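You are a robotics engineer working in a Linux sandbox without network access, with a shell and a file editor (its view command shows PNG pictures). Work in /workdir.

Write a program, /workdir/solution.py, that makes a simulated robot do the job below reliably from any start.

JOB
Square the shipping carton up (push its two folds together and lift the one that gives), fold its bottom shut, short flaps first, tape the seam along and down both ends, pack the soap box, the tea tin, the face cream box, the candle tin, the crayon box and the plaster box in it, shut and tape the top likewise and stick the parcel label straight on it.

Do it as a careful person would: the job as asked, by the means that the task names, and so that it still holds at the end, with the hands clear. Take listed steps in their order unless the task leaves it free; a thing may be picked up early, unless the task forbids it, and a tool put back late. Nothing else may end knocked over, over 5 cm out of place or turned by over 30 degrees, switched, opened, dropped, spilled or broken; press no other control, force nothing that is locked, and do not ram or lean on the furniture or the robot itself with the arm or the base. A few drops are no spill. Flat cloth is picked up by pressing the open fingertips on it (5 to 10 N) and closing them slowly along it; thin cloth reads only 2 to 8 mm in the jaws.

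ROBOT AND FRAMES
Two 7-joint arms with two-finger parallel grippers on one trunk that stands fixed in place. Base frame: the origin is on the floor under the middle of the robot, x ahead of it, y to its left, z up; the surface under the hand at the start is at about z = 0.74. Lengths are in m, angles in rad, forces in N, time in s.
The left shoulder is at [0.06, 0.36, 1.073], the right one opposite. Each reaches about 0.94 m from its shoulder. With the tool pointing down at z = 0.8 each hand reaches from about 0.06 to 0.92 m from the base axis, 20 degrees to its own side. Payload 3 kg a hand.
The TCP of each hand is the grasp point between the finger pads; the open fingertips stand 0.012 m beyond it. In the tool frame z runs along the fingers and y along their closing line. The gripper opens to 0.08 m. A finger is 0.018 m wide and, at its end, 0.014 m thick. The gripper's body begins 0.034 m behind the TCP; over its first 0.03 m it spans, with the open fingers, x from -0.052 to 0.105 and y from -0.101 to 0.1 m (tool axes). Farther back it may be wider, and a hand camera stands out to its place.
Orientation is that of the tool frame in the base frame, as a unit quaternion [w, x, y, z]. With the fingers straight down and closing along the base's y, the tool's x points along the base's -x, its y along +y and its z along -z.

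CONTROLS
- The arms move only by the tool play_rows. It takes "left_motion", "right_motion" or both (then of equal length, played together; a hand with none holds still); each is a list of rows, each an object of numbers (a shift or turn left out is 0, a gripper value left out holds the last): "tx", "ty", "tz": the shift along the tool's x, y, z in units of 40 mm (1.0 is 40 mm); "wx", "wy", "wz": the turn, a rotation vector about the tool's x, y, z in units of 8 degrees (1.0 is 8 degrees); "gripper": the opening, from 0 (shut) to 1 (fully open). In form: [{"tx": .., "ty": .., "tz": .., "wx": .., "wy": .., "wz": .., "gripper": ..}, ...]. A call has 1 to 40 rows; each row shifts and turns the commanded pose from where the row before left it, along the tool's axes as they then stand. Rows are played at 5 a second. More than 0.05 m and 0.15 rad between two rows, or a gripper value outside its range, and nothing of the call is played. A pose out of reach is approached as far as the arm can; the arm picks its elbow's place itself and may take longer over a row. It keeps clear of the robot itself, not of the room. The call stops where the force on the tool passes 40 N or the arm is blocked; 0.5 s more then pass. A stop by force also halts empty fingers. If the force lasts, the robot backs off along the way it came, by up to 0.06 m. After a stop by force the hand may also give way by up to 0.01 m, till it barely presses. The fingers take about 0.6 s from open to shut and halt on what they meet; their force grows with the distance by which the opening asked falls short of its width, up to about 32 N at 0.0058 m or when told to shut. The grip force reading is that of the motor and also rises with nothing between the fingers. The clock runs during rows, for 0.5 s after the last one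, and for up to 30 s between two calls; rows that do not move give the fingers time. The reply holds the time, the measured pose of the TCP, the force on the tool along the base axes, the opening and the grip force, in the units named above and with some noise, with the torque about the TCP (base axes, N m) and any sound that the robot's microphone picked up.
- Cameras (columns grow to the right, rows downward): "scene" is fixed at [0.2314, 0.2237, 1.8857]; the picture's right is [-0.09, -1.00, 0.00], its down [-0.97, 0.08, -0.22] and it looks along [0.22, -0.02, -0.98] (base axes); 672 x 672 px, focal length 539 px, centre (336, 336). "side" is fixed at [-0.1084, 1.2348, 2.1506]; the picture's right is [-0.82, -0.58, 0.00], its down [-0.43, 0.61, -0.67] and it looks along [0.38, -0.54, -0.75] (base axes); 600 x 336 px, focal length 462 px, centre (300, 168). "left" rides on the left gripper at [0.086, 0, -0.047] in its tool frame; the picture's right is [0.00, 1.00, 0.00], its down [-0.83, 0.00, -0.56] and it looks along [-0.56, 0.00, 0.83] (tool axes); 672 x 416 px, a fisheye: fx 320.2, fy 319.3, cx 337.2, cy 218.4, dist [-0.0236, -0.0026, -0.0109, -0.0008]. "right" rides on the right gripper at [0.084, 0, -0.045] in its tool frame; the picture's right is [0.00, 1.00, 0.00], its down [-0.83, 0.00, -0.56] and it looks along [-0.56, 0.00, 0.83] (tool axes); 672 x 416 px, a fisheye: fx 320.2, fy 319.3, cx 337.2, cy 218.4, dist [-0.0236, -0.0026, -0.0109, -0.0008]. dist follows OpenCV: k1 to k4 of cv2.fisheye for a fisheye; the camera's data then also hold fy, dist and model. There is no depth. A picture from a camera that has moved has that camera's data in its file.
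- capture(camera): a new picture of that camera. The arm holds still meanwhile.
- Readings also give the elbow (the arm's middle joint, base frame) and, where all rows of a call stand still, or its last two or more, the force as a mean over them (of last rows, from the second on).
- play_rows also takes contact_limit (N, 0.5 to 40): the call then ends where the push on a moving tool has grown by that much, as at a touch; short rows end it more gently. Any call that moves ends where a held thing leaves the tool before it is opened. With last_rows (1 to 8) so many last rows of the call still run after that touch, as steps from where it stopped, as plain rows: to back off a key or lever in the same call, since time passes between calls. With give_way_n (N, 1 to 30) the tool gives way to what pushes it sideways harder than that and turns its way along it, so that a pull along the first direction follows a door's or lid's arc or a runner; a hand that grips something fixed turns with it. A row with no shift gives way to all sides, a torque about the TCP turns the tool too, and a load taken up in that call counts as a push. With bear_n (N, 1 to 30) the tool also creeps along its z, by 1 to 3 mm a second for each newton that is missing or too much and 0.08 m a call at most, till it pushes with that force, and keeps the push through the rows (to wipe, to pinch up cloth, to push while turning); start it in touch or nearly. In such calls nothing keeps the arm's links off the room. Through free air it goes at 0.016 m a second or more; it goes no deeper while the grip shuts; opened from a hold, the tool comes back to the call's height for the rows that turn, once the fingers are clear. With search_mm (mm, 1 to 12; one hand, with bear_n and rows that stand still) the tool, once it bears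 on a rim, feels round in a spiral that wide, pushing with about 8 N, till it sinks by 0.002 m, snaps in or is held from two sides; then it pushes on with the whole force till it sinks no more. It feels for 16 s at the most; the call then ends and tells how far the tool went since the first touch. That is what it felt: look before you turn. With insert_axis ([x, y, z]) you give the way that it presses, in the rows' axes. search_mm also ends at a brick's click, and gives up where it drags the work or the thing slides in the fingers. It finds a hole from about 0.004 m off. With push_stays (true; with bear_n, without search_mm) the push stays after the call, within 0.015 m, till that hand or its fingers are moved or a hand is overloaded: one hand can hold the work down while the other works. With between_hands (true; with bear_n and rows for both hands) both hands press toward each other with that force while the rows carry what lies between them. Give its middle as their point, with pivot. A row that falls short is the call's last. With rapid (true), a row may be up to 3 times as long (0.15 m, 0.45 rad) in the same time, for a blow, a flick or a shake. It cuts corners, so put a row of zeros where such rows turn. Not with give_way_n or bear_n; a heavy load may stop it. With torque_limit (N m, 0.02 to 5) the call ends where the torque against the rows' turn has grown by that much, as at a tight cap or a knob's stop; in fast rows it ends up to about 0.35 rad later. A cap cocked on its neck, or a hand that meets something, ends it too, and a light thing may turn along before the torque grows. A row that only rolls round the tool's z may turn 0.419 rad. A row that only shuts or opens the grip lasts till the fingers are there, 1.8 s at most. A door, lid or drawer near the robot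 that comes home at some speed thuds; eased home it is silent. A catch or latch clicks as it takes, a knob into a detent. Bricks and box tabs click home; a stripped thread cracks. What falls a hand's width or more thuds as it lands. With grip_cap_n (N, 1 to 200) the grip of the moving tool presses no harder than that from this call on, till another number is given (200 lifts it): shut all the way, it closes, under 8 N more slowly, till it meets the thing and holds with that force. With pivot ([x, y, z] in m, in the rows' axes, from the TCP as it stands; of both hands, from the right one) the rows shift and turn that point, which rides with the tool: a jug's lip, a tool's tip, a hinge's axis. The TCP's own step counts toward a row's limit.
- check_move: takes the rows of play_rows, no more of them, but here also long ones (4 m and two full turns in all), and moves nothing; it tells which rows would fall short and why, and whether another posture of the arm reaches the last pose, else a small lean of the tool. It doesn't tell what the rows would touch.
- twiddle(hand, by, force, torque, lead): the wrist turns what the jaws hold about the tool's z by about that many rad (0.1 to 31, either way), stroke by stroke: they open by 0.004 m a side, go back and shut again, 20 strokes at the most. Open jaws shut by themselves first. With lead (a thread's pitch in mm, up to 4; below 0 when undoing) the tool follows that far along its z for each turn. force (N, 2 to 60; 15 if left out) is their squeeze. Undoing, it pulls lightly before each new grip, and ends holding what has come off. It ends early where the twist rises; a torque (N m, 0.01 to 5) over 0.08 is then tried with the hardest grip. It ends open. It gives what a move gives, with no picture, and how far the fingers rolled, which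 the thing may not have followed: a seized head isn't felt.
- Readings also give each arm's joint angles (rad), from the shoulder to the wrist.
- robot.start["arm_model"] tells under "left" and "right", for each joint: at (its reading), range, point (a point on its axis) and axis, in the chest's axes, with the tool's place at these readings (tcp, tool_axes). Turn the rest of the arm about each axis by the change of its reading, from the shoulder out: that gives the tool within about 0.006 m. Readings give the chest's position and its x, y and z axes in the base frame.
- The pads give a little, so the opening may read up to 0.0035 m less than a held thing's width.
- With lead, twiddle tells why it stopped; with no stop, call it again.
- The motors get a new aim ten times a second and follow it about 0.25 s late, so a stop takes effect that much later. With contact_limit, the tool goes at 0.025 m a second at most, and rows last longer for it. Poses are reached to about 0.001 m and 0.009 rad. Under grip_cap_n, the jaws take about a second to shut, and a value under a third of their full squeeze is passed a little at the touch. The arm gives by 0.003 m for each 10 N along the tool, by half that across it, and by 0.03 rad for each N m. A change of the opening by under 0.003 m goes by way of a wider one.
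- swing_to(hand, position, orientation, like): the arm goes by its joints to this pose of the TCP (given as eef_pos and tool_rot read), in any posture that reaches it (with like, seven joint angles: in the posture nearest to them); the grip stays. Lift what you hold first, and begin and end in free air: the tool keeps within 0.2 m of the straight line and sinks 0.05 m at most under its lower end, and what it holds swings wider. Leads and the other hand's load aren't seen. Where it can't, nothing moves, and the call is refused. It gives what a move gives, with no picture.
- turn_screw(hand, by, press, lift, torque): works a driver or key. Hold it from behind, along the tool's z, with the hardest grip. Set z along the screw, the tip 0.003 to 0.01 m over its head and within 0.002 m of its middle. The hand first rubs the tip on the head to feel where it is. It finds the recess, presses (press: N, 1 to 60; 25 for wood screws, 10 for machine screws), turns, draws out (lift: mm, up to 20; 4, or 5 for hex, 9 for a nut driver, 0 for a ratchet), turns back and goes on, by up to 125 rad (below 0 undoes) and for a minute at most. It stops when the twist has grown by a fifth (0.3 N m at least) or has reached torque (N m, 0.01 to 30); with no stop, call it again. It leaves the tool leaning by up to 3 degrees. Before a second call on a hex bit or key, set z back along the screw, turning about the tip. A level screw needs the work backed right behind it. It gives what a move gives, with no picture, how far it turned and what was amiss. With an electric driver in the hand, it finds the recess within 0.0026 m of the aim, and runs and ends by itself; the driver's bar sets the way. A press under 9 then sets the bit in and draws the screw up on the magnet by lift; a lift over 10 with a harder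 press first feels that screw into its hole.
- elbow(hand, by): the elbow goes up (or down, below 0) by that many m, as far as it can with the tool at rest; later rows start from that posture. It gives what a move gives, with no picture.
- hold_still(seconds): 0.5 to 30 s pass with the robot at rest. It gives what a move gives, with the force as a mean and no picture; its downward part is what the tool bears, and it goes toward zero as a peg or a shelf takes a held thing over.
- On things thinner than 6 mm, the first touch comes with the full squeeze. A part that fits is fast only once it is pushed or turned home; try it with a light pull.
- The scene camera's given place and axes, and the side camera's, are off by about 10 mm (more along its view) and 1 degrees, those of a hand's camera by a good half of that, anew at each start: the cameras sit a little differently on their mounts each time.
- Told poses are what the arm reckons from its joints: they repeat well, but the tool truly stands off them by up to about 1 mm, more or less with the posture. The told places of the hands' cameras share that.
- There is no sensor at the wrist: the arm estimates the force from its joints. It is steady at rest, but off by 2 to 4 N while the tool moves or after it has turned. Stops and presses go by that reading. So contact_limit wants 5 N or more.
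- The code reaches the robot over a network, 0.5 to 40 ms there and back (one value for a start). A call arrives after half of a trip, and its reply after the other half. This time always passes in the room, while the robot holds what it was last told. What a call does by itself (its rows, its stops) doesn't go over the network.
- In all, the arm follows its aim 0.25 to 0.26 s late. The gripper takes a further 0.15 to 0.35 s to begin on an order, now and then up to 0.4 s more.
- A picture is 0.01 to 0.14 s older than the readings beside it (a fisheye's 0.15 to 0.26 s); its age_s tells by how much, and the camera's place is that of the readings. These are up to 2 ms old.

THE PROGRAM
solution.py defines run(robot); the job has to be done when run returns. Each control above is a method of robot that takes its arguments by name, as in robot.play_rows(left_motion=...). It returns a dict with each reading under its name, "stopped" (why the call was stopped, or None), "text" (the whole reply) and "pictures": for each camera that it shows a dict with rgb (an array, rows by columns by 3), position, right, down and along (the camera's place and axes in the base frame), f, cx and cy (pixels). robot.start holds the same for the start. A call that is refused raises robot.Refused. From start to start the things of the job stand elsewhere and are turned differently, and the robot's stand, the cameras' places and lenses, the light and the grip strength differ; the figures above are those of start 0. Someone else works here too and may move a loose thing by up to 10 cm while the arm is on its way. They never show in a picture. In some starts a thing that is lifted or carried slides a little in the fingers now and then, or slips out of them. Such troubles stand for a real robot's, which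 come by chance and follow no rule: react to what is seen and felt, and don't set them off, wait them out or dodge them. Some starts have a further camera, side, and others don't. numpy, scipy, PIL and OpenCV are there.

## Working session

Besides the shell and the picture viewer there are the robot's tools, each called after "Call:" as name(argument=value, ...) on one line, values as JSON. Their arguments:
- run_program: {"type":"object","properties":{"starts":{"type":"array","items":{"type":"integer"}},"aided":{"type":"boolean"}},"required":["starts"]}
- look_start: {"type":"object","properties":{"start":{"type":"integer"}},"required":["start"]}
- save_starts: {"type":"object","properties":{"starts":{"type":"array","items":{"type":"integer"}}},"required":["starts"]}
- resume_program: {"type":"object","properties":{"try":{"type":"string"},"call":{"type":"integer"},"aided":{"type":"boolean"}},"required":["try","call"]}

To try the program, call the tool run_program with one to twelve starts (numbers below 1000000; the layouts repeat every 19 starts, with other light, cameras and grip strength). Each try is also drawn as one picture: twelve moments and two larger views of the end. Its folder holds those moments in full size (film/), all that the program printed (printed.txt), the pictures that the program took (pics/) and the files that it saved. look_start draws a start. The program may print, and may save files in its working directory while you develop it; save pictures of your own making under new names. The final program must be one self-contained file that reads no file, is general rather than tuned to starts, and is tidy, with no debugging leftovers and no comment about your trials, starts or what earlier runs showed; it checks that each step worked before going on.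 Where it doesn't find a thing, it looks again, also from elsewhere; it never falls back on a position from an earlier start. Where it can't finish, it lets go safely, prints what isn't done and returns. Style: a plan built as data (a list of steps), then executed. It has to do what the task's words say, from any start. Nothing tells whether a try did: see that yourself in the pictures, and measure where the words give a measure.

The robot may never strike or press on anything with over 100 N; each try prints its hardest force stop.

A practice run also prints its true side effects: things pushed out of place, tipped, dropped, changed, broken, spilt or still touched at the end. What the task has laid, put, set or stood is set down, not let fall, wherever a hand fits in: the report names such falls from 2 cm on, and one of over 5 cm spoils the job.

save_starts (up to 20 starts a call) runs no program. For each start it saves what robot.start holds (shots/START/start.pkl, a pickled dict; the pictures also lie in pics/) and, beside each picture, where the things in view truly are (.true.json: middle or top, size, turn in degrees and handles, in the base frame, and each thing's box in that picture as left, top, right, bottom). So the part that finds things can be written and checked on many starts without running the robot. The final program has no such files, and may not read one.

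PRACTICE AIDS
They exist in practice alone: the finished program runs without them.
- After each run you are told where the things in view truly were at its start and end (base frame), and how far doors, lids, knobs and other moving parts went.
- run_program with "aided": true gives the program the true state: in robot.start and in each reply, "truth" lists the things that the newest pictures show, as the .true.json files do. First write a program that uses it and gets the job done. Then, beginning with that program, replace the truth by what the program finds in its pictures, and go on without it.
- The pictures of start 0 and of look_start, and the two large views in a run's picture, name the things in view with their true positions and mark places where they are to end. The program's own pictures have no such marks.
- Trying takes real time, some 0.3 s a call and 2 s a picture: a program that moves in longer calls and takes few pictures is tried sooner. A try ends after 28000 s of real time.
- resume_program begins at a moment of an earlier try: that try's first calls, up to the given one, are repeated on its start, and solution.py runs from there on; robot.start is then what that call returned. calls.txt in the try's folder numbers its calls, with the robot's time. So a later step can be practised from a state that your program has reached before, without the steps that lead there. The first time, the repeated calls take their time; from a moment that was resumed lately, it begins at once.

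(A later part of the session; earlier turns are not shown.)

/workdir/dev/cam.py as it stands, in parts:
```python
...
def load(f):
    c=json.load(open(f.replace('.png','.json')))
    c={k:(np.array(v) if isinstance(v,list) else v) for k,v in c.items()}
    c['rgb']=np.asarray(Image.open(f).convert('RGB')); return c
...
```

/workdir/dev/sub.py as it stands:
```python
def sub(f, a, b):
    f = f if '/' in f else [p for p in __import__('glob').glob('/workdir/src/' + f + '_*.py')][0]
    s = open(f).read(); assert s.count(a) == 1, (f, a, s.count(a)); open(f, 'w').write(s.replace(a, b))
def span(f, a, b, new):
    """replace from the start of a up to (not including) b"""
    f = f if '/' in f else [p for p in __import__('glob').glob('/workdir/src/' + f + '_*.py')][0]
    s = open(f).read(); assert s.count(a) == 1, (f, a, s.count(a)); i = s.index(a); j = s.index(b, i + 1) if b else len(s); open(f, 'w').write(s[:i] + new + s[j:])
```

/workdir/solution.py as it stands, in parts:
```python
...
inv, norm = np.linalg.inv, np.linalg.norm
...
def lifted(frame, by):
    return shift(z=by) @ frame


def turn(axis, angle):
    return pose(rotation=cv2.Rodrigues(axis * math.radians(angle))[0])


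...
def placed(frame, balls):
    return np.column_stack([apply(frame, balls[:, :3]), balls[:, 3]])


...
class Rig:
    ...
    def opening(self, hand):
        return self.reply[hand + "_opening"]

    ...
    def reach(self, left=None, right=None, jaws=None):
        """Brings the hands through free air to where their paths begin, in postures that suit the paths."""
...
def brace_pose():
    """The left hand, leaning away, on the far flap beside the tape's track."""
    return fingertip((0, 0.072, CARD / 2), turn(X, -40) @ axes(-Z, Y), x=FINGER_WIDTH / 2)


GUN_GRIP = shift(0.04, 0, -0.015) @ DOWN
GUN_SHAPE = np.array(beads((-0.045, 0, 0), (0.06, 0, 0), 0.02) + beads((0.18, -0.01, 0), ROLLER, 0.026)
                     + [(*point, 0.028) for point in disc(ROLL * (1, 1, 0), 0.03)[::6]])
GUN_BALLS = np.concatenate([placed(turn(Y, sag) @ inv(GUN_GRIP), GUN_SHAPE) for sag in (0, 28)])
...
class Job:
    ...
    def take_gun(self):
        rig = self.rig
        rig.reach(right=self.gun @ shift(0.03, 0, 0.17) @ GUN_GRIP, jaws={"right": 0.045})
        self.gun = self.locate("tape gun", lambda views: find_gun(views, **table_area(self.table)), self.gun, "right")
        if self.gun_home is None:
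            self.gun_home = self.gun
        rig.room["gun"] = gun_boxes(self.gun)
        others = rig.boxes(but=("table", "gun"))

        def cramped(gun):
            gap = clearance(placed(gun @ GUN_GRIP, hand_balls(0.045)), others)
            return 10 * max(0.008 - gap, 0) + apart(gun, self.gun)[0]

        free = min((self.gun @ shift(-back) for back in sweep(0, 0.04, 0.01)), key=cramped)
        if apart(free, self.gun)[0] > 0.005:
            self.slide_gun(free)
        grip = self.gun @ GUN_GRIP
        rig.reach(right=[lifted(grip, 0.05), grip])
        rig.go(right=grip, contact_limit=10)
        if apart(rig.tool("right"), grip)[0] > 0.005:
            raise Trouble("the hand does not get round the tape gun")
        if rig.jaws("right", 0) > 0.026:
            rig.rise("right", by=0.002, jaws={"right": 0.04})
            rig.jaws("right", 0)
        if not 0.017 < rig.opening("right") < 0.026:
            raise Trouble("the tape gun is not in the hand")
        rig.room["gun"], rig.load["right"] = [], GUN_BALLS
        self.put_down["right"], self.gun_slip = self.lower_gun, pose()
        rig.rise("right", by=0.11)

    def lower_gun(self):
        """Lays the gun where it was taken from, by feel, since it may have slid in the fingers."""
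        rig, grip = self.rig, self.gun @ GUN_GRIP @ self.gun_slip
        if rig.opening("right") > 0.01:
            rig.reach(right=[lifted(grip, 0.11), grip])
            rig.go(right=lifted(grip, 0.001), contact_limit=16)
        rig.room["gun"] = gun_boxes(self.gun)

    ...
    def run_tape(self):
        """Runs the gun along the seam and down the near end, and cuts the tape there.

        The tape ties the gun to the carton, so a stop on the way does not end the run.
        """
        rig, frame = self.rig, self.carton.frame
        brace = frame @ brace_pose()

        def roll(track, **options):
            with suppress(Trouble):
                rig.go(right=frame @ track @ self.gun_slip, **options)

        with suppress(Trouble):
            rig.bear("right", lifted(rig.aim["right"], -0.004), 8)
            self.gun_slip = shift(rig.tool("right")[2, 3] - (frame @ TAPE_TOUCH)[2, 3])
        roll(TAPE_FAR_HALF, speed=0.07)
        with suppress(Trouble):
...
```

```bash
cd /workdir && cat src/g_poses.py && cat src/a_base.py
```

```text
# ---------------------------------------------------------------------------- the hands' poses
# Each is given in the frame of the thing worked on; side is -1 or 1 along the axis in question.


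def fingertip(point, facing, x=0.0, y=0.0):
    """The pose that has the spot (x, y) of the plane through the fingertips' ends at point."""
    return pose(point) @ facing @ shift(-x, -y, -TIP)


def drag_pose(hand, flat):
    """In the base frame: a hand with its fingertips on the flat carton.

    It leans to its own side and, to spare the elbow, away from a shoulder that is near.
    """
    own = own_side(hand)
    point = apply(flat, (-0.035, 0, 0.011) if hand == "left" else (0.175, 0, FLAT_TOP))
    outward = np.interp(point[0], (0.40, 0.52), (20, 0)) * (hand == "left")
    facing = turn(Y, outward) @ turn(X, -15 * own) @ axes(-Z, own * Y)
    return fingertip(point, facing, x=FINGER_WIDTH / 2, y=own * FINGER)


def stop_pose(press):
    """The left hand, with the edges of its fingertips against the lower layer of the left fold."""
    return fingertip((press - LENGTH / 2, 0, 0.0028), turn(Y, -10) @ DOWN, x=-FINGER_WIDTH / 2)


def drift(angle):
    """How far the left hand's body has shifted the carton, once the left wall has risen against it."""
    return np.interp(angle, (55, 90), (0, 0.021))


def raise_pose(angle, under=None, press=None):
    """The right hand, when the short walls stand at angle.

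    The outer finger pushes and lifts the right fold, with its tip this far under the crease;
    the inner fingertip bears on the top once that is over 0.0104.
    """
    if under is None:
        under = np.interp(angle, (20, 80, 92), (0.007, 0.0104, 0.0135))
    if press is None:
        press = np.interp(angle, (2, 8, 20, 40, 88, 100), (0.004, 0.011, 0.009, 0.005, 0.005, 0.002))
    beyond = max(CARD * sin(angle) - 0.001, 0) * (under > CARD) - under * min(cos(angle), 0) / sin(angle)
    point = (LENGTH / 2 + drift(angle) + WIDTH * cos(angle) + beyond - press, 0, CARD + WIDTH * sin(angle) - under)
    return fingertip(point, turn(Y, 10) @ axes(-Z, -Y), y=-OPEN / 2)


def squeeze_pose(side, half, swing):
    """Open fingertips on a wall; both hands swing about the x axis to tumble the carton."""
    facing = turn(X, swing) @ turn(Y, 40 * side) @ axes(-Z, side * X)
    return fingertip(side * half * X, facing, x=-FINGER_WIDTH / 2)


def flap_point(flaps, side, angle, radius, outside=0.0):
    """A point on the middle line of a flap that is folded inward by angle."""
    out = side * flaps.out
    return (out * (flaps.hinge - radius * sin(angle) + outside * cos(angle))
            + Z * (flaps.height + radius * cos(angle) + outside * sin(angle)))


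def nudge_point(flaps, side, angle, radius):
    """Where the tip of an upright finger is that holds a flap at angle from outside."""
    if angle >= 0:
        return flap_point(flaps, side, angle, radius, CARD / 2)
    return flap_point(flaps, side, angle, flaps.length, CARD / 2) - (flaps.length - radius) * Z


def bend_pose(hand, flaps, side, angle, inward):
    """An open hand whose inner finger folds a flap inward, or draws it outward.

    At a short flap it leans to its own side, and turns its camera clear of the long flap there.
    """
    own = own_side(hand)
    facing = turn(X, -18 * own) @ turn(Z, -8 * own * side) @ axes(-Z, own * Y) if flaps is SHORT else DOWN
    if inward:
        point = nudge_point(flaps, side, angle, np.interp(angle, (0, 60, 90, 135), (0.058, 0.04, 0.032, 0.036)))
        finger = OPEN / 2 + np.interp(angle, (85, 100), (FINGER, 0))
    else:
        point, finger = flap_point(flaps, side, angle, 0.055, -CARD / 2), OPEN / 2
    return fingertip(point + 0.045 * X * (flaps is LONG), facing, y=-side * math.copysign(finger, facing[:3, 1] @ flaps.out))


def pin_pose():
    """The left hand, leaning away, with a finger on the end of each short flap."""
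    return fingertip((0, -0.01, -0.002), turn(X, -35) @ axes(-Z, -Y), x=-FINGER_WIDTH / 2)


def push_pose(angle):
    """The shut right hand, leaning, on the edge and at last on the face of the right long flap."""
    lower = -0.005 if angle <= 45 else 0.0145
    return fingertip(flap_point(LONG, -1, angle, 0.079 - lower, CARD / 2) + 0.078 * X,
                     turn(X, 45 - 0.6 * min(angle, 0)) @ axes(-Z, X), y=lower) @ turn(Z, 30)


def hold_pose(angle):
    """The open left hand folds the left long flap with one finger, and ends with one on each flap."""
    finger = np.interp(angle, (75, 90), (0.03, 0.03 + FINGER / 2))
    radius = np.interp(angle, (0, 60), (0.062, 0.05))
    along, lean = (np.interp(angle, (30, 80), ends) for ends in ((-0.04, -0.052), (18, 0)))
    return fingertip(nudge_point(LONG, 1, angle, radius) + along * X, turn(Y, lean) @ DOWN, -FINGER_WIDTH / 2, finger)


def brace_pose():
    """The left hand, leaning away, on the far flap beside the tape's track."""
    return fingertip((0, 0.072, CARD / 2), turn(X, -40) @ axes(-Z, Y), x=FINGER_WIDTH / 2)


GUN_GRIP = shift(0.04, 0, -0.015) @ DOWN
GUN_SHAPE = np.array(beads((-0.045, 0, 0), (0.06, 0, 0), 0.02) + beads((0.18, -0.01, 0), ROLLER, 0.026)
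                     + [(*point, 0.028) for point in disc(ROLL * (1, 1, 0), 0.03)[::6]])
GUN_BALLS = np.concatenate([placed(turn(Y, sag) @ inv(GUN_GRIP), GUN_SHAPE) for sag in (0, 28)])


def gun_pose(x, z, lean, wring=0):
    """The right hand when the gun's roller is at (x, 0, z) and it leans toward -x, the way it runs.

    Wringing the hand further than the gun can follow presses the roller on a wall.
    """
    return shift(x, 0, z) @ turn(Y, -lean) @ axes(-Y, -Z) @ pose(-ROLLER) @ GUN_GRIP @ turn(Z, -wring)


def gun_track(*stations):
    return np.array([gun_pose(*station) for station in stations])


# Swinging the gun's side against the right wall undoes any sag in the fingers.
GUN_STRAIGHTEN = np.array([shift(y=-WIDTH / 2 - CARD - 0.029 - gap) @ gun_pose(x, z, -12) @ turn(Y, -swing)
                           for gap, x, z, swing in ((0.015, 0.08, 0.03, 36), (0.015, 0.08, -0.025, 36),
                                                    (0.008, 0.08, -0.025, 4), (-0.001, 0.08, -0.025, 0),
                                                    (0.012, 0.08, -0.025, 0), (0.012, 0.155, -0.025, 0))])
TAPE_APPROACH = gun_track((0.155, -0.028, -20), (0.142, -0.053, -34))
TAPE_CLIMB = gun_track((0.134, -0.053, -35, -6), (0.134, -0.015, -30, -7), (0.134, -0.002, -12, -6),
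                       (0.132, 0.009, 0, -2), (0.126, 0.017, 0), (0.115, 0.018, 0))
TAPE_TOUCH = gun_pose(0.115, 0.0137, 0)
TAPE_FAR_HALF = gun_track((0.10, 0.0105, -2), (0.08, 0.0105, -8), (0.05, 0.0105, -17), (0.02, 0.0105, -25))
TAPE_NEAR_HALF = gun_track(*((0.02 - 0.147 * k, 0.010, 72 * k - 25) for k in sweep(0.08, 1, 0.08)))
TAPE_DESCENT = gun_track((-0.139, 0.004, 49), (-0.142, -0.008, 53), (-0.138, -0.016, 55, 1), (-0.135, -0.022, 55, 4),
                         (-0.135, -0.036, 55, 9), (-0.135, -0.056, 55, 13))
TAPE_CUT = gun_track((-0.135, -0.056, 45, 13), (-0.138, -0.053, 37, 13), (-0.140, -0.050, 32, 13))
TAPE_CUT_HARDER = gun_track((-0.137, -0.050, 27, 15), (-0.133, -0.054, 22, 15), (-0.128, -0.060, 22, 15))
TAPE_LEAVE = gun_track((-0.16, -0.05, 32, 9), (-0.165, 0.04, 22, 6))
TAPE_TRACK = np.concatenate([GUN_STRAIGHTEN, TAPE_APPROACH, TAPE_CLIMB, TAPE_FAR_HALF, TAPE_NEAR_HALF,
                             TAPE_DESCENT, TAPE_CUT, TAPE_LEAVE])

LABEL_PINCH = shift(-0.042, 0, 0.003) @ turn(Y, 50) @ shift(-0.013) @ axes(X, Y)
LABEL_PLACE = shift(0, -0.043, CARD / 2)


def look_pose(target, bearing, slope, distance):
    """The hand whose camera faces along bearing and slope, and has the target above its fingers."""
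    facing = turn(Z, bearing) @ turn(Y, slope - 64) @ DOWN
    eye = target - distance * vec(cos(bearing) * cos(slope), sin(bearing) * cos(slope), -sin(slope))
    return pose(eye) @ facing @ shift(-0.085, 0, 0.046)


def item_pose(item, x, z, lean=0):
    """The left hand over an item's line in the carton: x and lean toward its end, z above the floor.

    The hand fills the carton's length, so it keeps near the middle, and is pitched so that its
    camera clears the left wall.
    """
    across, pitch = (0.030, 26) if item.side > 0 else (-0.029, -3)
    return (shift(x * item.row, across, FLOOR - UPRIGHT_RIM + z) @ turn(Y, -lean * item.row)
            @ turn(X, pitch) @ axes(-Z, Y))
"""Sets up a flat shipping carton, tapes its bottom, packs it, tapes its top and labels it.

The file has four parts: geometry, motion (Arm, Rig), sight (View, Eyes) and the job, whose
steps are listed in PLAN at the end.  Poses are 4 x 4 matrices in the base frame, lengths are
in metres, and angles are in degrees except for joint angles.
"""
import itertools
import math
from collections import Counter, namedtuple
from contextlib import suppress

import cv2
import numpy as np
from scipy.ndimage import maximum_filter1d
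from scipy.optimize import least_squares
from scipy.spatial.transform import Rotation

# ---------------------------------------------------------------------------- geometry

X, Y, Z = np.eye(3)
HANDS = ("left", "right")
inv, norm = np.linalg.inv, np.linalg.norm


class Trouble(Exception):
    """A step did not come out as it should."""


class FellShort(Trouble):
    """An arm did not get to its aim."""


def vec(*values):
    return np.array(values, float)


def unit(v):
    return v / norm(v, axis=-1, keepdims=True)


def sin(angle):
    return np.sin(np.radians(angle))


def cos(angle):
    return np.cos(np.radians(angle))


def pose(position=(0, 0, 0), rotation=np.eye(3)):
    matrix = np.eye(4)
    matrix[:3, :3], matrix[:3, 3] = rotation, position
    return matrix


def shift(x=0.0, y=0.0, z=0.0):
    return pose((x, y, z))


def lifted(frame, by):
    return shift(z=by) @ frame


def turn(axis, angle):
    return pose(rotation=cv2.Rodrigues(axis * math.radians(angle))[0])


def level(x, y, z, yaw):
    """An upright frame, turned about the vertical."""
    return shift(x, y, z) @ turn(Z, yaw)


def axes(z, x):
    """The frame with this z axis whose x axis lies nearest to x."""
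    z = unit(z)
    x = unit(x - z * (x @ z))
    return pose(rotation=np.column_stack([x, np.cross(z, x), z]))


def yaw_of(frame):
    return math.degrees(math.atan2(frame[1, 0], frame[0, 0]))


def wrap(angle, period=360):
    return (angle + period / 2) % period - period / 2


def apply(frame, points):
    return np.asarray(points) @ frame[:3, :3].T + frame[:3, 3]


def apart(a, b):
    """The distance and the angle between two poses."""
    cosine = (np.trace(a[:3, :3].T @ b[:3, :3]) - 1) / 2
    return norm(a[:3, 3] - b[:3, 3]), math.degrees(math.acos(np.clip(cosine, -1, 1)))


def between(a, b, share):
    swing = Rotation.from_matrix(a[:3, :3].T @ b[:3, :3]).as_rotvec()
    return pose(a[:3, 3] + share * (b[:3, 3] - a[:3, 3]),
                a[:3, :3] @ Rotation.from_rotvec(swing * share).as_matrix())


def sweep(start, end, step):
    """Evenly spaced values from start to end, no farther apart than step."""
    return np.linspace(start, end, math.ceil(abs(end - start) / step) + 1)


class Box:
    """A solid between two corners of a frame."""

    def __init__(self, frame, low, high):
        low, high = vec(*low), vec(*high)
        self.frame, self.half = frame @ pose((low + high) / 2), np.abs(high - low) / 2

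    def local(self, points):
        return (points - self.frame[:3, 3]) @ self.frame[:3, :3]

    def distance(self, points):
        beyond = np.abs(self.local(points)) - self.half
        return norm(np.maximum(beyond, 0), axis=-1) + np.minimum(beyond.max(-1), 0)

    def hides(self, eye, points):
        """Which of the points lie behind this box, as seen from the eye."""
        start, half = self.local(eye), np.maximum(self.half - 0.0012, 0.0002)
        way = self.local(points) - start + 1e-12
        a, b = (-half - start) / way, (half - start) / way
        enters, leaves = np.minimum(a, b).max(-1), np.maximum(a, b).min(-1)
        return (enters < leaves) & (enters < 1) & (leaves > 0)


class Drum(Box):
    """The upright cylinder inside a box."""

    def distance(self, points):
        local = self.local(points)
        beyond = np.stack([norm(local[..., :2], axis=-1), np.abs(local[..., 2])], -1) - self.half[1:]
        return norm(np.maximum(beyond, 0), axis=-1) + np.minimum(beyond.max(-1), 0)


# ---------------------------------------------------------------------------- the things

TABLE = 0.74
TABLE_DEPTH, TABLE_WIDTH = 0.76, 1.2
TRAY_FLOOR = TABLE + 0.004

# The carton's inside.  Its frames have x along its length and y across it.
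LENGTH, WIDTH, HEIGHT, CARD = 0.24, 0.17, 0.102, 0.0035
FLAT_TOP = 0.0125
LABEL_LENGTH, LABEL_WIDTH, FEEDER_TOP = 0.114, 0.076, TABLE + 0.075

# A pair of flaps: their outward direction, their hinges' distance from the middle and height
# over the rim, their length, half their width, and the place of the first of them in SIDES.
Flaps = namedtuple("Flaps", "out hinge height length half first")
SHORT = Flaps(X, (LENGTH + CARD) / 2, -0.004, 0.0855, 0.082, 0)
LONG = Flaps(Y, (WIDTH + CARD) / 2, 0.0, 0.0855, 0.118, 2)
SIDES = ((SHORT, -1), (SHORT, 1), (LONG, -1), (LONG, 1))
UPRIGHT_RIM = TABLE + CARD / 2 + HEIGHT
UPTURNED_RIM = TABLE + LONG.length + HEIGHT
FLOOR = TABLE + 0.0075


class Carton(namedtuple("Carton", "frame skew upper lower taped", defaults=[(0,) * 4, (0,) * 4, False])):
    """The opened carton: the middle of its upper rim, how far it is out of square, how far the upper
    and lower flaps are folded inward (in the order of SIDES), and whether the upper seam is taped."""

    @classmethod
    def lying(cls, flat, angle):
        """The flat carton, once its short walls are raised to this angle."""
        middle = shift(LONG.hinge * cos(angle), -HEIGHT / 2, CARD / 2 + LONG.hinge * sin(angle))
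        return cls(flat @ middle @ turn(X, 90), 90 - angle)

    def panels(self):
        """Wall, upper and lower flap of each side: a frame on its hinge, half its width, its length."""
        across = vec(sin(self.skew), cos(self.skew), 0)
        for (flaps, side), upper, lower in zip(SIDES, self.upper, self.lower):
            out, along = (X, across) if flaps is SHORT else (across, -X)
            wall = self.frame @ pose(side * flaps.hinge * out + flaps.height * Z) @ axes(Z, side * along)
            foot = wall @ shift(z=-HEIGHT - 2 * flaps.height)
            yield foot, SHORT.hinge + LONG.hinge - flaps.hinge, HEIGHT + 2 * flaps.height
            yield wall @ turn(X, -upper), flaps.half, flaps.length
            yield foot @ turn(X, lower - 180), flaps.half, flaps.length

    def boxes(self):
        return [Box(frame, (-half, -CARD / 2, 0), (half, CARD / 2, length)) for frame, half, length in self.panels()]


# The tape gun's frame: the middle of its handle, x toward the roller, z up as it lies.
GUN_HEIGHT = TABLE + 0.029
ROLL, ROLL_RADIUS, CORE_RADIUS = vec(0.130, 0.026, 0.024), 0.054, 0.037
ROLLER = vec(0.235, -0.033, 0)


class Item(namedtuple("Item", "name colour size shape row side place", defaults=[None])):
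    """A thing to be packed.  It is gripped across its second size; row and side say where it goes,
    along and across the carton; place is the middle of its foot."""

    def restings(self):
        """As it stands, and on each side that it may fall on."""
        length, width, height = self.size
        sizes = [(length, height, width)] + [(height, width, length)] * (length > width)
        return [self] + [self._replace(size=size, shape=self.shape.replace("tin", "lying tin")) for size in sizes]

    def turns(self):
        """The turns after which it looks the same."""
        return range(0, 360, 15 if self.shape == "tin" else 90 if self.size[0] == self.size[1] else 180)

    def box(self):
        solid = Drum if self.shape == "tin" else Box
        return solid(self.place, vec(*self.size) * (-0.5, -0.5, 0), vec(*self.size) * (0.5, 0.5, 1))


SOAP = Item("soap box", "yellow", (0.075, 0.048, 0.028), "box", 1, -1)
TEA = Item("tea tin", "green", (0.050, 0.050, 0.042), "tin", 1, 1)
CREAM = Item("face cream box", "pink", (0.048, 0.048, 0.042), "box", -1, 1)
CANDLE = Item("candle tin", "purple", (0.052, 0.052, 0.034), "tin", 0, 1)
CRAYONS = Item("crayon box", "orange", (0.078, 0.045, 0.020), "box", -1, -1)
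PLASTERS = Item("plaster box", "blue", (0.070, 0.044, 0.026), "box", 0, -1)
ITEMS = (SOAP, TEA, CREAM, CANDLE, CRAYONS, PLASTERS)
```

```bash
cd /workdir && cat src/b_arm.py
```

```text
# ---------------------------------------------------------------------------- motion

TIP, FINGER_WIDTH, FINGER, OPEN = 0.012, 0.018, 0.014, 0.08
DOWN = axes(-Z, -X)
NO_BALLS = np.zeros((0, 4))
ROW_TIME, TOP_SPEED, TOP_SPIN = 0.2, 0.24, 42
GIVE = 0.00035  # how far an arm yields to each newton


def other(hand):
    return HANDS[hand == "left"]


def own_side(hand):
    return 1 if hand == "left" else -1


def beads(a, b, radius):
    """Balls (x, y, z, radius) in a row; the robot and its load are modelled by these."""
    count = int(norm(np.subtract(a, b)) / radius * 1.2) + 2
    return [(*centre, radius) for centre in np.linspace(a, b, count)]


def placed(frame, balls):
    return np.column_stack([apply(frame, balls[:, :3]), balls[:, 3]])


def clearances(balls, boxes):
    return np.min([box.distance(balls[..., :3]) for box in boxes], axis=0) - balls[..., 3]


def clearance(balls, boxes):
    return clearances(balls, boxes).min(-1)


def spacing(one, two):
    a, b = one[..., :, None, :], two[..., None, :, :]
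    return (norm(a[..., :3] - b[..., :3], axis=-1) - a[..., 3] - b[..., 3]).min((-1, -2))


def hand_balls(opening=OPEN):
    fingers = [(0, side * (opening / 2 + y), z, radius) for side in (-1, 1)
               for y, z, radius in ((0.007, 0.002, 0.011), (0.016, -0.02, 0.013))]
    return np.array(fingers + beads((0, -0.08, -0.056), (0, 0.08, -0.056), 0.024)
                    + beads((0, -0.075, -0.08), (0, 0.075, -0.08), 0.031)
                    + [(-0.034, 0, -0.064, 0.024), (0.089, 0, -0.057, 0.017), (0.052, 0, -0.082, 0.014)])


def steps(start, path, speed=TOP_SPEED, spin=TOP_SPIN):
    """The poses, one for each row, that lead from start through the path."""
    return [between(a, b, share) for a, b in zip([start, *path], path)
            for share in np.linspace(0, 1, row_count(a, b, speed, spin) + 1)[1:]]


def row_count(a, b, speed, spin):
    distance, angle = apart(a, b)
    return max(1, math.ceil(max(distance / speed, angle / spin) / ROW_TIME - 1e-6))


def by_hand(*paths):
    """For each hand that has a pose or a path, a list of poses."""
    return {hand: list(np.reshape(path, (-1, 4, 4))) for hand, path in zip(HANDS, paths) if path is not None}


def in_step(*series):
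    """The series made equally long: a shorter one waits at its end."""
    times = np.arange(max(map(len, series)))
    return [each[np.minimum(times, len(each) - 1)] for each in series]


class Arm:
    """A model of one arm, to foresee its joints.  Joints come as arrays of n postures by 7."""

    JOINTS = ((0, 0, 0), (0, 0, -90), (0, 0.316, 90), (0.0825, 0, 90),
              (-0.0825, 0.384, -90), (0, 0, 90), (0.088, 0, 90), (0, 0.207, 0))
    EASY = vec(-0.5, 0, 2.2, 0, 1.2)
    LINKS = (beads((0, 0, -0.3), (0, 0, -0.05), 0.07),
             beads((0, 0, -0.07), (0, 0, 0.07), 0.06) + beads((0, -0.07, 0.03), (0, -0.16, 0), 0.06),
             beads((0, 0, -0.14), (0, 0, -0.07), 0.06) + beads((0.03, 0.03, -0.04), (0.08, 0.05, 0), 0.056),
             beads((0, 0, -0.06), (0, 0, 0.06), 0.056) + beads((-0.04, 0.04, 0.03), (-0.0825, 0.1, 0), 0.056),
             beads((0, 0, -0.28), (0, 0, -0.21), 0.056) + beads((0, 0.06, -0.17), (0, 0.085, -0.05), 0.032)
             + beads((0, 0.04, 0), (0, 0.075, 0), 0.058),
             beads((0, 0, -0.01), (0, 0, 0.015), 0.048) + beads((0.088, 0.04, 0), (0.088, -0.015, 0), 0.045),
             beads((0, 0, 0.03), (0, 0, 0.075), 0.043) + beads((0.03, 0.03, 0.082), (0.05, 0.05, 0.082), 0.024))
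    AT_SHOULDER = len(LINKS[0]) + 4

    def __init__(self, hand, model, chest):
        self.mirror = m = 1 if hand == "right" else -1
        self.signs = vec(m, 1, m, -1, m, -1, m)
        self.zeros = vec(0, 0, 0, 0, 0, 4, m, 4 - m) * math.pi / 4
        self.low, self.high = np.transpose(model["range"])
        self.shoulder = vec(*chest) + model["point"][0]
        self.offsets = [turn(X, twist) @ shift(a, 0, d) for a, d, twist in self.JOINTS]
        self.shape = np.concatenate([link * (vec(1, 1, m, 1) if k % 2 else vec(1, m, 1, 1))
                                     for k, link in enumerate(self.LINKS)])
        self.owner = [k for k, link in enumerate(self.LINKS) for _ in link]

    def frames(self, joints):
        angles = np.pad(joints * self.signs, ((0, 0), (0, 1))) + self.zeros
        spins = np.tile(np.eye(4), angles.shape + (1, 1))
        spins[..., 0, 0] = spins[..., 1, 1] = np.cos(angles)
        spins[..., 1, 0], spins[..., 0, 1] = np.sin(angles), -np.sin(angles)
        frame = pose(self.shoulder)
        for k, offset in enumerate(self.offsets):
            spins[:, k] = frame = frame @ offset @ spins[:, k]
        return spins

    def balls(self, joints, carried=NO_BALLS):
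        """The links, and with them what is carried in the tool's frame."""
        shape = np.concatenate([self.shape, carried])
        frames = self.frames(joints)[:, self.owner + [7] * len(carried)]
        centres = np.einsum("nkij,kj->nki", frames[..., :3, :3], shape[:, :3]) + frames[..., :3, 3]
        return np.concatenate([centres, np.broadcast_to(shape[:, 3:], centres.shape[:2] + (1,))], -1)

    def margin(self, joints):
        return np.minimum(joints - self.low, self.high - joints).min(-1)

    def follow(self, joints, path):
        """The joints along a path, when they move as little as they can, and the worst miss."""
        trail, miss = [], np.zeros(len(joints))
        for goal in path:
            for _ in range(3):
                frames = self.frames(joints)
                tool, spin = frames[:, 7], frames[:, :7, :3, 2] * self.signs[:, None]
                twist = goal[:3, :3] @ tool[:, :3, :3].transpose(0, 2, 1)
                twist = (twist - twist.transpose(0, 2, 1))[:, (2, 0, 1), (1, 2, 0)] / 2
                error = np.concatenate([goal[:3, 3] - tool[:, :3, 3], twist], 1)
                rates = np.concatenate([np.cross(spin, tool[:, None, :3, 3] - frames[:, :7, :3, 3]), spin], 2)
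                for _ in range(2):
                    damped = rates.transpose(0, 2, 1) @ rates + 1e-4 * np.eye(6)
                    change = (rates @ np.linalg.solve(damped, error[..., None]))[..., 0]
                    rates[(joints + change < self.low) | (joints + change > self.high)] = 0
                change /= np.maximum(1, np.abs(change).max(1, keepdims=True) / 0.4)
                joints = np.clip(joints + change, self.low, self.high)
            miss = np.maximum(miss, norm(error, axis=1))
            trail.append(joints)
        return np.array(trail), miss

    def postures(self, tool):
        """Postures all round the elbow's circle that put the tool at this pose."""
        m, z = self.mirror, tool[:3, 2]
        q7 = np.linspace(self.low[6], self.high[6], 400)
        x6 = -np.cos(q7)[:, None] * tool[:3, 0] + np.sin(m * q7)[:, None] * tool[:3, 1]
        wrist = tool[:3, 3] - 0.207 * z - 0.088 * x6 - self.shoulder
        span, way = norm(wrist, axis=1), unit(wrist)
        upper, fore = math.hypot(0.316, 0.0825), math.hypot(0.384, 0.0825)
        found = []
        with np.errstate(invalid="ignore"):
            at_wrist, at_shoulder = (np.arccos((a * a + span ** 2 - b * b) / (2 * a * span)) + math.asin(0.0825 / a)
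                                     for a, b in ((fore, upper), (upper, fore)))
            aside, ahead = (way * x6).sum(1), way @ z
            for flip in (1, -1):
                q6 = np.arctan2(aside, ahead) + flip * np.arccos(np.cos(at_wrist) / np.hypot(aside, ahead))
                z5 = np.cos(q6)[:, None] * z + np.sin(q6)[:, None] * x6
                z4, z6 = unit(np.cross(way, z5)), np.cross(x6, z)
                z3 = np.cos(at_shoulder)[:, None] * way - np.sin(at_shoulder)[:, None] * np.cross(z4, way)
                q5 = np.arctan2((np.cross(z4, z6) * z5).sum(1), (z4 * z6).sum(1))
                for lean in (1, -1):
                    q1 = np.arctan2(lean * z3[:, 1], lean * z3[:, 0])
                    z2 = np.column_stack([-np.sin(q1), np.cos(q1), 0 * q1])
                    q3 = np.arctan2((np.cross(z2, z4) * z3).sum(1), (z2 * z4).sum(1))
                    found.append(np.column_stack([m * q1, lean * np.arccos(z3[:, 2]), m * q3,
                                                  at_wrist + at_shoulder, m * q5, q6, q7]))
            found = np.concatenate(found)
            return found[(self.margin(found) > 0) & (np.abs(found[:, 2]) < 1.6)]


# How a hand gets somewhere: rows, swings to postures, more rows; the joints foreseen on the way
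# and at each pose of the path that follows.
Way = namedtuple("Way", "strain before swings after trail work path", defaults=[None] * 6)


class Rig:
    """Moves the hands through poses given in the base frame."""

    def __init__(self, robot):
        self.robot, self.reply = robot, robot.start
        self.arms = {h: Arm(h, robot.start["arm_model"][h], robot.start["chest position"]) for h in HANDS}
        self.aim = {hand: self.tool(hand) for hand in HANDS}
        self.load = {hand: NO_BALLS for hand in HANDS}
        self.room = furniture(shift(0.2, 0.66, TABLE))  # at its tightest, till it has been seen
        self.heard = []

    def tool(self, hand):
        w, x, y, z = self.reply[hand + "_tool_rot"]
        return pose(self.reply[hand + "_eef_pos"], Rotation.from_quat([x, y, z, w]).as_matrix())

    def joints(self, hand):
        return np.array([self.reply[hand + "_joint angles"]])

    def force(self, hand):
        return vec(*self.reply[hand + "_force"])

    def opening(self, hand):
        return self.reply[hand + "_opening"]

    def boxes(self, but=()):
        return [box for name, boxes in self.room.items() if name not in but for box in boxes]

    def carried(self, hand):
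        return np.concatenate([hand_balls(self.opening(hand)), self.load[hand]])

    def body(self, hand, joints=None):
        return self.arms[hand].balls(self.joints(hand) if joints is None else joints, self.carried(hand))

    def note(self, reply):
        self.reply = reply
        for text in reply["text"].splitlines():
            if text.startswith("heard:"):
                self.heard += text[6:].replace(",", " ").split()

    def wait(self, seconds=0.5):
        self.note(self.robot.hold_still(seconds=seconds))

    def jaws(self, hand, opening):
        self.note(self.robot.play_rows(**{hand + "_motion": [{"gripper": min(opening / OPEN, 1)}]}))
        return self.opening(hand)

    def play(self, poses, jaws=None, **options):
        """Plays a row for each pose.  False if it ended at a touch that was asked for."""
        count = max(map(len, poses.values()))
        for first in range(0, count, 40):
            motions = {}
            for hand, path in poses.items():
                rows = motions[hand + "_motion"] = []
                for k in range(first, min(first + 40, count)):
                    goal = path[min(k, len(path) - 1)]
                    step, self.aim[hand] = inv(self.aim[hand]) @ goal, goal
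                    values = np.r_[step[:3, 3] / 0.04, Rotation.from_matrix(step[:3, :3]).as_rotvec(True) / 8]
                    rows.append(dict(zip(("tx", "ty", "tz", "wx", "wy", "wz"), values.tolist())))
                    if jaws and hand in jaws:
                        rows[-1]["gripper"] = min(jaws[hand] / OPEN, 1)
            self.note(self.robot.play_rows(**motions, **options))
            stop = self.reply["stopped"]
            if stop or any(apart(self.tool(hand), self.aim[hand])[0] > 0.025 for hand in poses):
                self.halt(poses)
                if "contact_limit" in options:
                    return False
                raise Trouble(stop) if stop else FellShort("an arm fell short")
        return True

    def halt(self, hands):
        """These hands stay where they got to.  A lost load also stops the other one, which takes up its aim again."""
        idle = {hand: [self.aim[hand]] for hand in HANDS
                if hand not in hands and "left the tool" in (self.reply["stopped"] or "")}
        self.aim.update({hand: self.tool(hand) for hand in (*hands, *idle)})
        if idle:
            self.play(idle)

    def go(self, left=None, right=None, speed=TOP_SPEED, spin=TOP_SPIN, jaws=None, **options):
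        """Moves straight from pose to pose; two hands keep in step."""
        paths = by_hand(left, right)
        poses = {hand: [self.aim[hand]] for hand in paths}
        for k in range(max(map(len, paths.values()))):
            legs = {hand: (poses[hand][-1], path[min(k, len(path) - 1)]) for hand, path in paths.items()}
            count = max(row_count(a, b, speed, spin) for a, b in legs.values())
            for hand, (a, b) in legs.items():
                poses[hand] += [between(a, b, (n + 1) / count) for n in range(count)]
        return self.play({hand: path[1:] for hand, path in poses.items()}, jaws, **options)

    def rise(self, *hands, by=0.06, **options):
        self.go(**{hand: shift(z=by) @ self.aim[hand] for hand in hands}, **options)

    def retreat(self, **paths):
        """Backs off along a path, as far as the arm can follow it."""
        with suppress(FellShort):
            self.go(**paths)

    def bear(self, hand, onto, force):
        """Lowers the hand onto a level face, till it presses with about this force."""
        self.go(**{hand: lifted(onto, 0.004)}, speed=0.08)
        wanted = self.force(hand)[2] + force
        self.go(**{hand: lifted(onto, -0.002)}, speed=0.018)
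        for _ in range(5):
            missing = wanted - self.force(hand)[2]
            if missing > 2:
                self.rise(hand, by=-min(GIVE * missing, 0.004), speed=0.012)

    def reach(self, left=None, right=None, jaws=None):
        """Brings the hands through free air to where their paths begin, in postures that suit the paths."""
        paths = by_hand(left, right)
        for _ in range(3):
            with suppress(FellShort):
                self.travel(self.ways(paths), jaws)
            for _ in range(2):
                if all(apart(self.tool(hand), path[0])[0] < 0.006 for hand, path in paths.items()):
                    return
                self.wait()
            self.aim.update({hand: self.tool(hand) for hand in paths})
        raise FellShort("an arm does not get to its work")

    def ways(self, paths):
        """A way for each hand; the first is planned anew if it leaves the second no room."""
        ways = {}
        for hand in [*paths, *paths][:2 * len(paths) - 1]:
            if hand not in ways or ways[other(hand)].strain > 0.1:
                work = ways[other(hand)].work if ways else None if len(paths) == 2 else self.joints(other(hand))
                ways[hand] = self.way(hand, paths[hand], len(paths) == 1, work)
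        for hand, way in ways.items():
            if way.strain > 0.6:
                raise Trouble(f"the {hand} arm finds no clear way")
        return ways

    def travel(self, ways, jaws):
        """Both hands go together if they keep clear of each other so, else one after the other."""
        groups = [tuple(ways)]
        if len(ways) == 2:
            one, two = (self.body(hand, ways[hand].trail) for hand in HANDS)
            together = spacing(*in_step(one, two))
            if together.min() < min(0.03, *together[[0, -1]]) - 0.005 or any(way.swings for way in ways.values()):
                left_first = min(spacing(one, two[0]).min(), spacing(one[-1], two).min())
                right_first = min(spacing(one[0], two).min(), spacing(one, two[-1]).min())
                groups = [("left",), ("right",)][::1 if left_first > right_first else -1]
                if max(left_first, right_first) < min(0.005, *together[[0, -1]]) - 0.002:
                    for hand, in groups:
                        self.travel(self.ways({hand: ways[hand].path}), jaws)
                    return
        for group in groups:
            if any(ways[hand].before for hand in group):
                self.play({hand: ways[hand].before for hand in group}, jaws)
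            for hand in group:
                for posture in ways[hand].swings:
                    self.swing(hand, posture)
                if ways[hand].after:
                    self.play({hand: ways[hand].after}, jaws)

    def swing(self, hand, posture, splits=2):
        """Goes to a posture by the joints, in parts if it is too far for one swing."""
        goal = self.arms[hand].frames(posture[None])[0, 7]
        x, y, z, w = Rotation.from_matrix(goal[:3, :3]).as_quat().tolist()
        try:
            self.note(self.robot.swing_to(hand=hand, position=goal[:3, 3].tolist(), orientation=[w, x, y, z],
                                          like=posture.tolist()))
        except self.robot.Refused as refusal:
            if not splits:
                raise Trouble(str(refusal)) from refusal
            self.swing(hand, (self.joints(hand)[0] + posture) / 2, splits - 1)
            self.swing(hand, posture, splits - 1)
        self.aim[hand], stop = goal, self.reply["stopped"]
        if stop:
            self.halt([hand])
            raise Trouble(stop)

    def strain(self, hand, trail, miss):
        """For each of n trails: 0 if it is followed well clear of the joints' ends and of the room."""
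        arm = self.arms[hand]
        links = arm.balls(trail.reshape(-1, 7))[:, Arm.AT_SHOULDER:]
        room, carton = (clearance(links, boxes).reshape(trail.shape[:2]).min(0)
                        for boxes in (self.boxes(but=("carton",)), self.room.get("carton") or self.room["table"]))
        return (50 * np.maximum(miss - 0.002, 0) + np.maximum(0.1 - arm.margin(trail).min(0), 0)
                + 10 * np.maximum(0.02 - room, 0) + 8 * np.clip(0.015 - carton, 0, 0.03))

    def easiest(self, hand, paths, costs=None):
        """Of several paths, which may have costs of their own, the one that suits the arm best."""
        arm, best = self.arms[hand], (np.inf, None)
        costs = np.add(costs or 0, [apart(self.aim[hand], path[0])[1] / 3000 for path in paths])
        for k in np.argsort(costs):
            ends = arm.postures(paths[k][0]) if costs[k] < best[0] else []
            if len(ends):
                trails = arm.follow(ends[::len(ends) // 20 + 1], steps(paths[k][0], paths[k]))
                best = min(best, (costs[k] + self.strain(hand, *trails).min(), k))
        if best[1] is None:
            raise Trouble(f"the {hand} arm does not reach")
        return paths[best[1]]

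    def crowding(self, hand, trail, alone, every=1, room=0.025):
        """0 for each trail that keeps as clear of the room, and of an arm that stays, as its ends allow."""
        balls = self.body(hand, trail.reshape(-1, 7)).reshape(*trail.shape[:-1], -1, 4)
        links = len(self.arms[hand].shape)
        parts = [clearances(balls[..., part, :][..., ::every, :], self.boxes())
                 for part in (slice(Arm.AT_SHOULDER, links), slice(links, None))]
        if alone:
            parts.append(spacing(balls[..., ::2 * every - 1, :], self.body(other(hand))[0, ::2 * every - 1])[..., None])

        def shortfall(gaps):
            ends = gaps[[0, -1]].min(0)
            wanted = np.minimum(ends, np.clip(ends.min(-1, keepdims=True), 0.003, room))
            return np.maximum(wanted - 0.003 - gaps.min(0), 0).max(-1)

        return 10 * sum(map(shortfall, parts))

    def jostling(self, hand, work, other_work):
        """0 if, at work, each arm's links keep clear of the other arm and its hand."""
        if other_work is None:
            return 0
        one, two = in_step(self.body(hand, work), self.body(other(hand), other_work))
        links = len(self.arms[hand].shape)
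        gap = spacing(one[:, :links], two).min()
        if len(other_work) > 1:
            gap = min(gap, spacing(one, two[:, :links]).min())
        return min(10 * max(0.02 - gap, 0), 0.4)

    def way(self, hand, path, alone, other_work):
        """The plainest way to the path's beginning that leaves the arm fit for the path."""
        marks = np.cumsum([len(steps(a, [b])) for a, b in zip([path[0], *path], path)])
        best, rows = Way(np.inf), steps(path[0], path)
        for enough, ways in ((0.03, self.ways_by_rows), (0.08, self.ways_by_swings)):
            for batch in ways(hand, rows, alone):
                for way in batch:
                    if way.strain < best.strain - 0.01:
                        work = way.work[marks - 1]
                        strain = (way.strain + self.crowding(hand, way.trail, alone)
                                  + self.jostling(hand, work, other_work))
                        if strain < best.strain - 0.01:
                            best = way._replace(strain=strain, work=work, path=path)
                if best.strain < enough:
                    return best
            if best.strain < 0.08:
                return best
        if best.work is None:
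            raise Trouble(f"the {hand} arm does not reach")
        return best

    def ways_by_rows(self, hand, work, alone):
        start = self.aim[hand]
        for route in self.routes(start, work[0]):
            rows = steps(start, route)
            gaps = clearance(np.array([placed(row, self.carried(hand)) for row in [start, *rows]]), self.boxes())
            if gaps.min() > min(0.025, *gaps[[0, -1]]) - 0.03:
                trail, miss = self.arms[hand].follow(self.joints(hand), [start] + rows + work)
                there = trail[:len(rows) + 1, 0]
                strain = self.strain(hand, trail[len(rows) // 3:], miss)[0] + max(abs(there[-1, 2]) - 1.2, 0)
                yield [Way(strain, rows, [], [], there, trail[len(there):, 0])]

    def ways_by_swings(self, hand, work, alone):
        """Straight swings first, then those by way of an easy posture, then by way of scattered ones."""
        arm, start, now = self.arms[hand], self.aim[hand], self.joints(hand)
        scatter = np.random.default_rng(0)
        for lift, tidy, spread in (*itertools.product((0.04, 0.1, 0.17), (0, 0.6), [0]), (0, 0.3, 0),
                                   (0.06, 0.4, 0.5), (0.14, 0.4, 0.6)):
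            up, down = steps(start, [lifted(start, lift)]), steps(lifted(work[0], lift), work[:1])
            ends = arm.postures(lifted(work[0], lift))
            rising, miss = arm.follow(now, up)
            if not len(ends) or lift and miss[0] > 0.004:
                continue
            ends = ends[::len(ends) // 50 + 1]
            trail, miss = arm.follow(ends, down + work)
            strains = (self.strain(hand, trail, miss) + 0.02 + (tidy + spread) / 40
                       + 0.02 * np.abs(trail[..., 2]).max(0) + 0.004 * norm(ends - now, axis=1))
            chosen = np.repeat(np.argsort(strains)[:24], 8 if spread else 1)
            middles = (rising[-1] + ends[chosen]) / 2 + scatter.normal(0, spread, (len(chosen), 7))
            middles[:, 1:6] += tidy * (Arm.EASY - middles[:, 1:6])
            middles = np.clip(middles, arm.low + 0.03, arm.high - 0.03)
            swings = np.concatenate([np.linspace(rising[-1], middles, 9), np.linspace(middles, ends[chosen], 9)[1:]])
            strains = np.maximum(strains[chosen], self.strain(hand, swings[3:], 0) + 0.03)
            wide = self.crowding(hand, swings, alone, every=2, room=0.06)
            yield [Way(strains[k] + wide[k] / 10, up, [middles[k], ends[chosen[k]]][not tidy:], down,
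                       np.concatenate([now, rising[:, 0], swings[:, k], trail[:len(down), chosen[k]]]),
                       trail[len(down):, chosen[k]]) for k in np.argsort(strains + wide)[:24]]

    @staticmethod
    def routes(start, goal):
        """Straight, then ever higher, then drawn in toward the robot; turning either way round."""
        spin = Rotation.from_matrix(goal[:3, :3] @ start[:3, :3].T).as_rotvec(True)[2]
        rounds = [0, -math.copysign(360, spin)][:1 + (abs(spin) > 50)]
        top = max(start[2, 3], goal[2, 3])
        for rise, draw in ((None, 0), (0, 0), (0.07, 0), (0.14, 0), (0.04, 0.12), (0.22, 0)):
            a, b = (end if rise is None else shift(z=top + rise - end[2, 3]) @ end for end in (start, goal))
            for extra in rounds:
                middle = [between(a, b, share) for share in (1 / 3, 2 / 3)]
                middle = [pose(m[:3, 3] - draw * X, turn(Z, extra * (k + 1) / 3)[:3, :3] @ m[:3, :3])
                          for k, m in enumerate(middle) if extra or draw]
                route = [start, a, *middle, b, goal]
                yield [to for at, to in zip(route, route[1:]) if not np.allclose(at, to)] or [goal]
```

```bash
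cd /workdir && cat > /tmp/e.py <<'E'
exec(open('dev/sub.py').read())
sub('g','''GUN_BALLS = np.concatenate([placed(turn(Y, sag) @ inv(GUN_GRIP), GUN_SHAPE) for sag in (0, 28)])
''','''GUN_STRAIGHT = placed(inv(GUN_GRIP), GUN_SHAPE)
GUN_SAGGING = np.concatenate([GUN_STRAIGHT, placed(turn(Y, 28), GUN_STRAIGHT)])
''')
sub('h','rig.room["gun"], rig.load["right"] = [], GUN_BALLS','rig.room["gun"], rig.load["right"] = [], GUN_SAGGING')
sub('h','''        if rig.opening("right") > 0.01:
            rig.reach(right=[lifted(grip, 0.11), grip])''','''        if rig.opening("right") > 0.01:
            rig.load["right"] = GUN_SAGGING
            rig.reach(right=[lifted(grip, 0.11), grip])''')
sub('h','''        brace = frame @ brace_pose()

''','''        brace, rig.load["right"] = frame @ brace_pose(), GUN_STRAIGHT

''')
E
python3 /tmp/e.py; grep -n "GUN_BALLS" -r src dev | head; cp -r src bak/src_0800b; ./build dev/wrap.py dev/aid.py dev/exe.py; python3 -c "import ast;ast.parse(open('solution.py').read())"
```

```text
2340 solution.py
```

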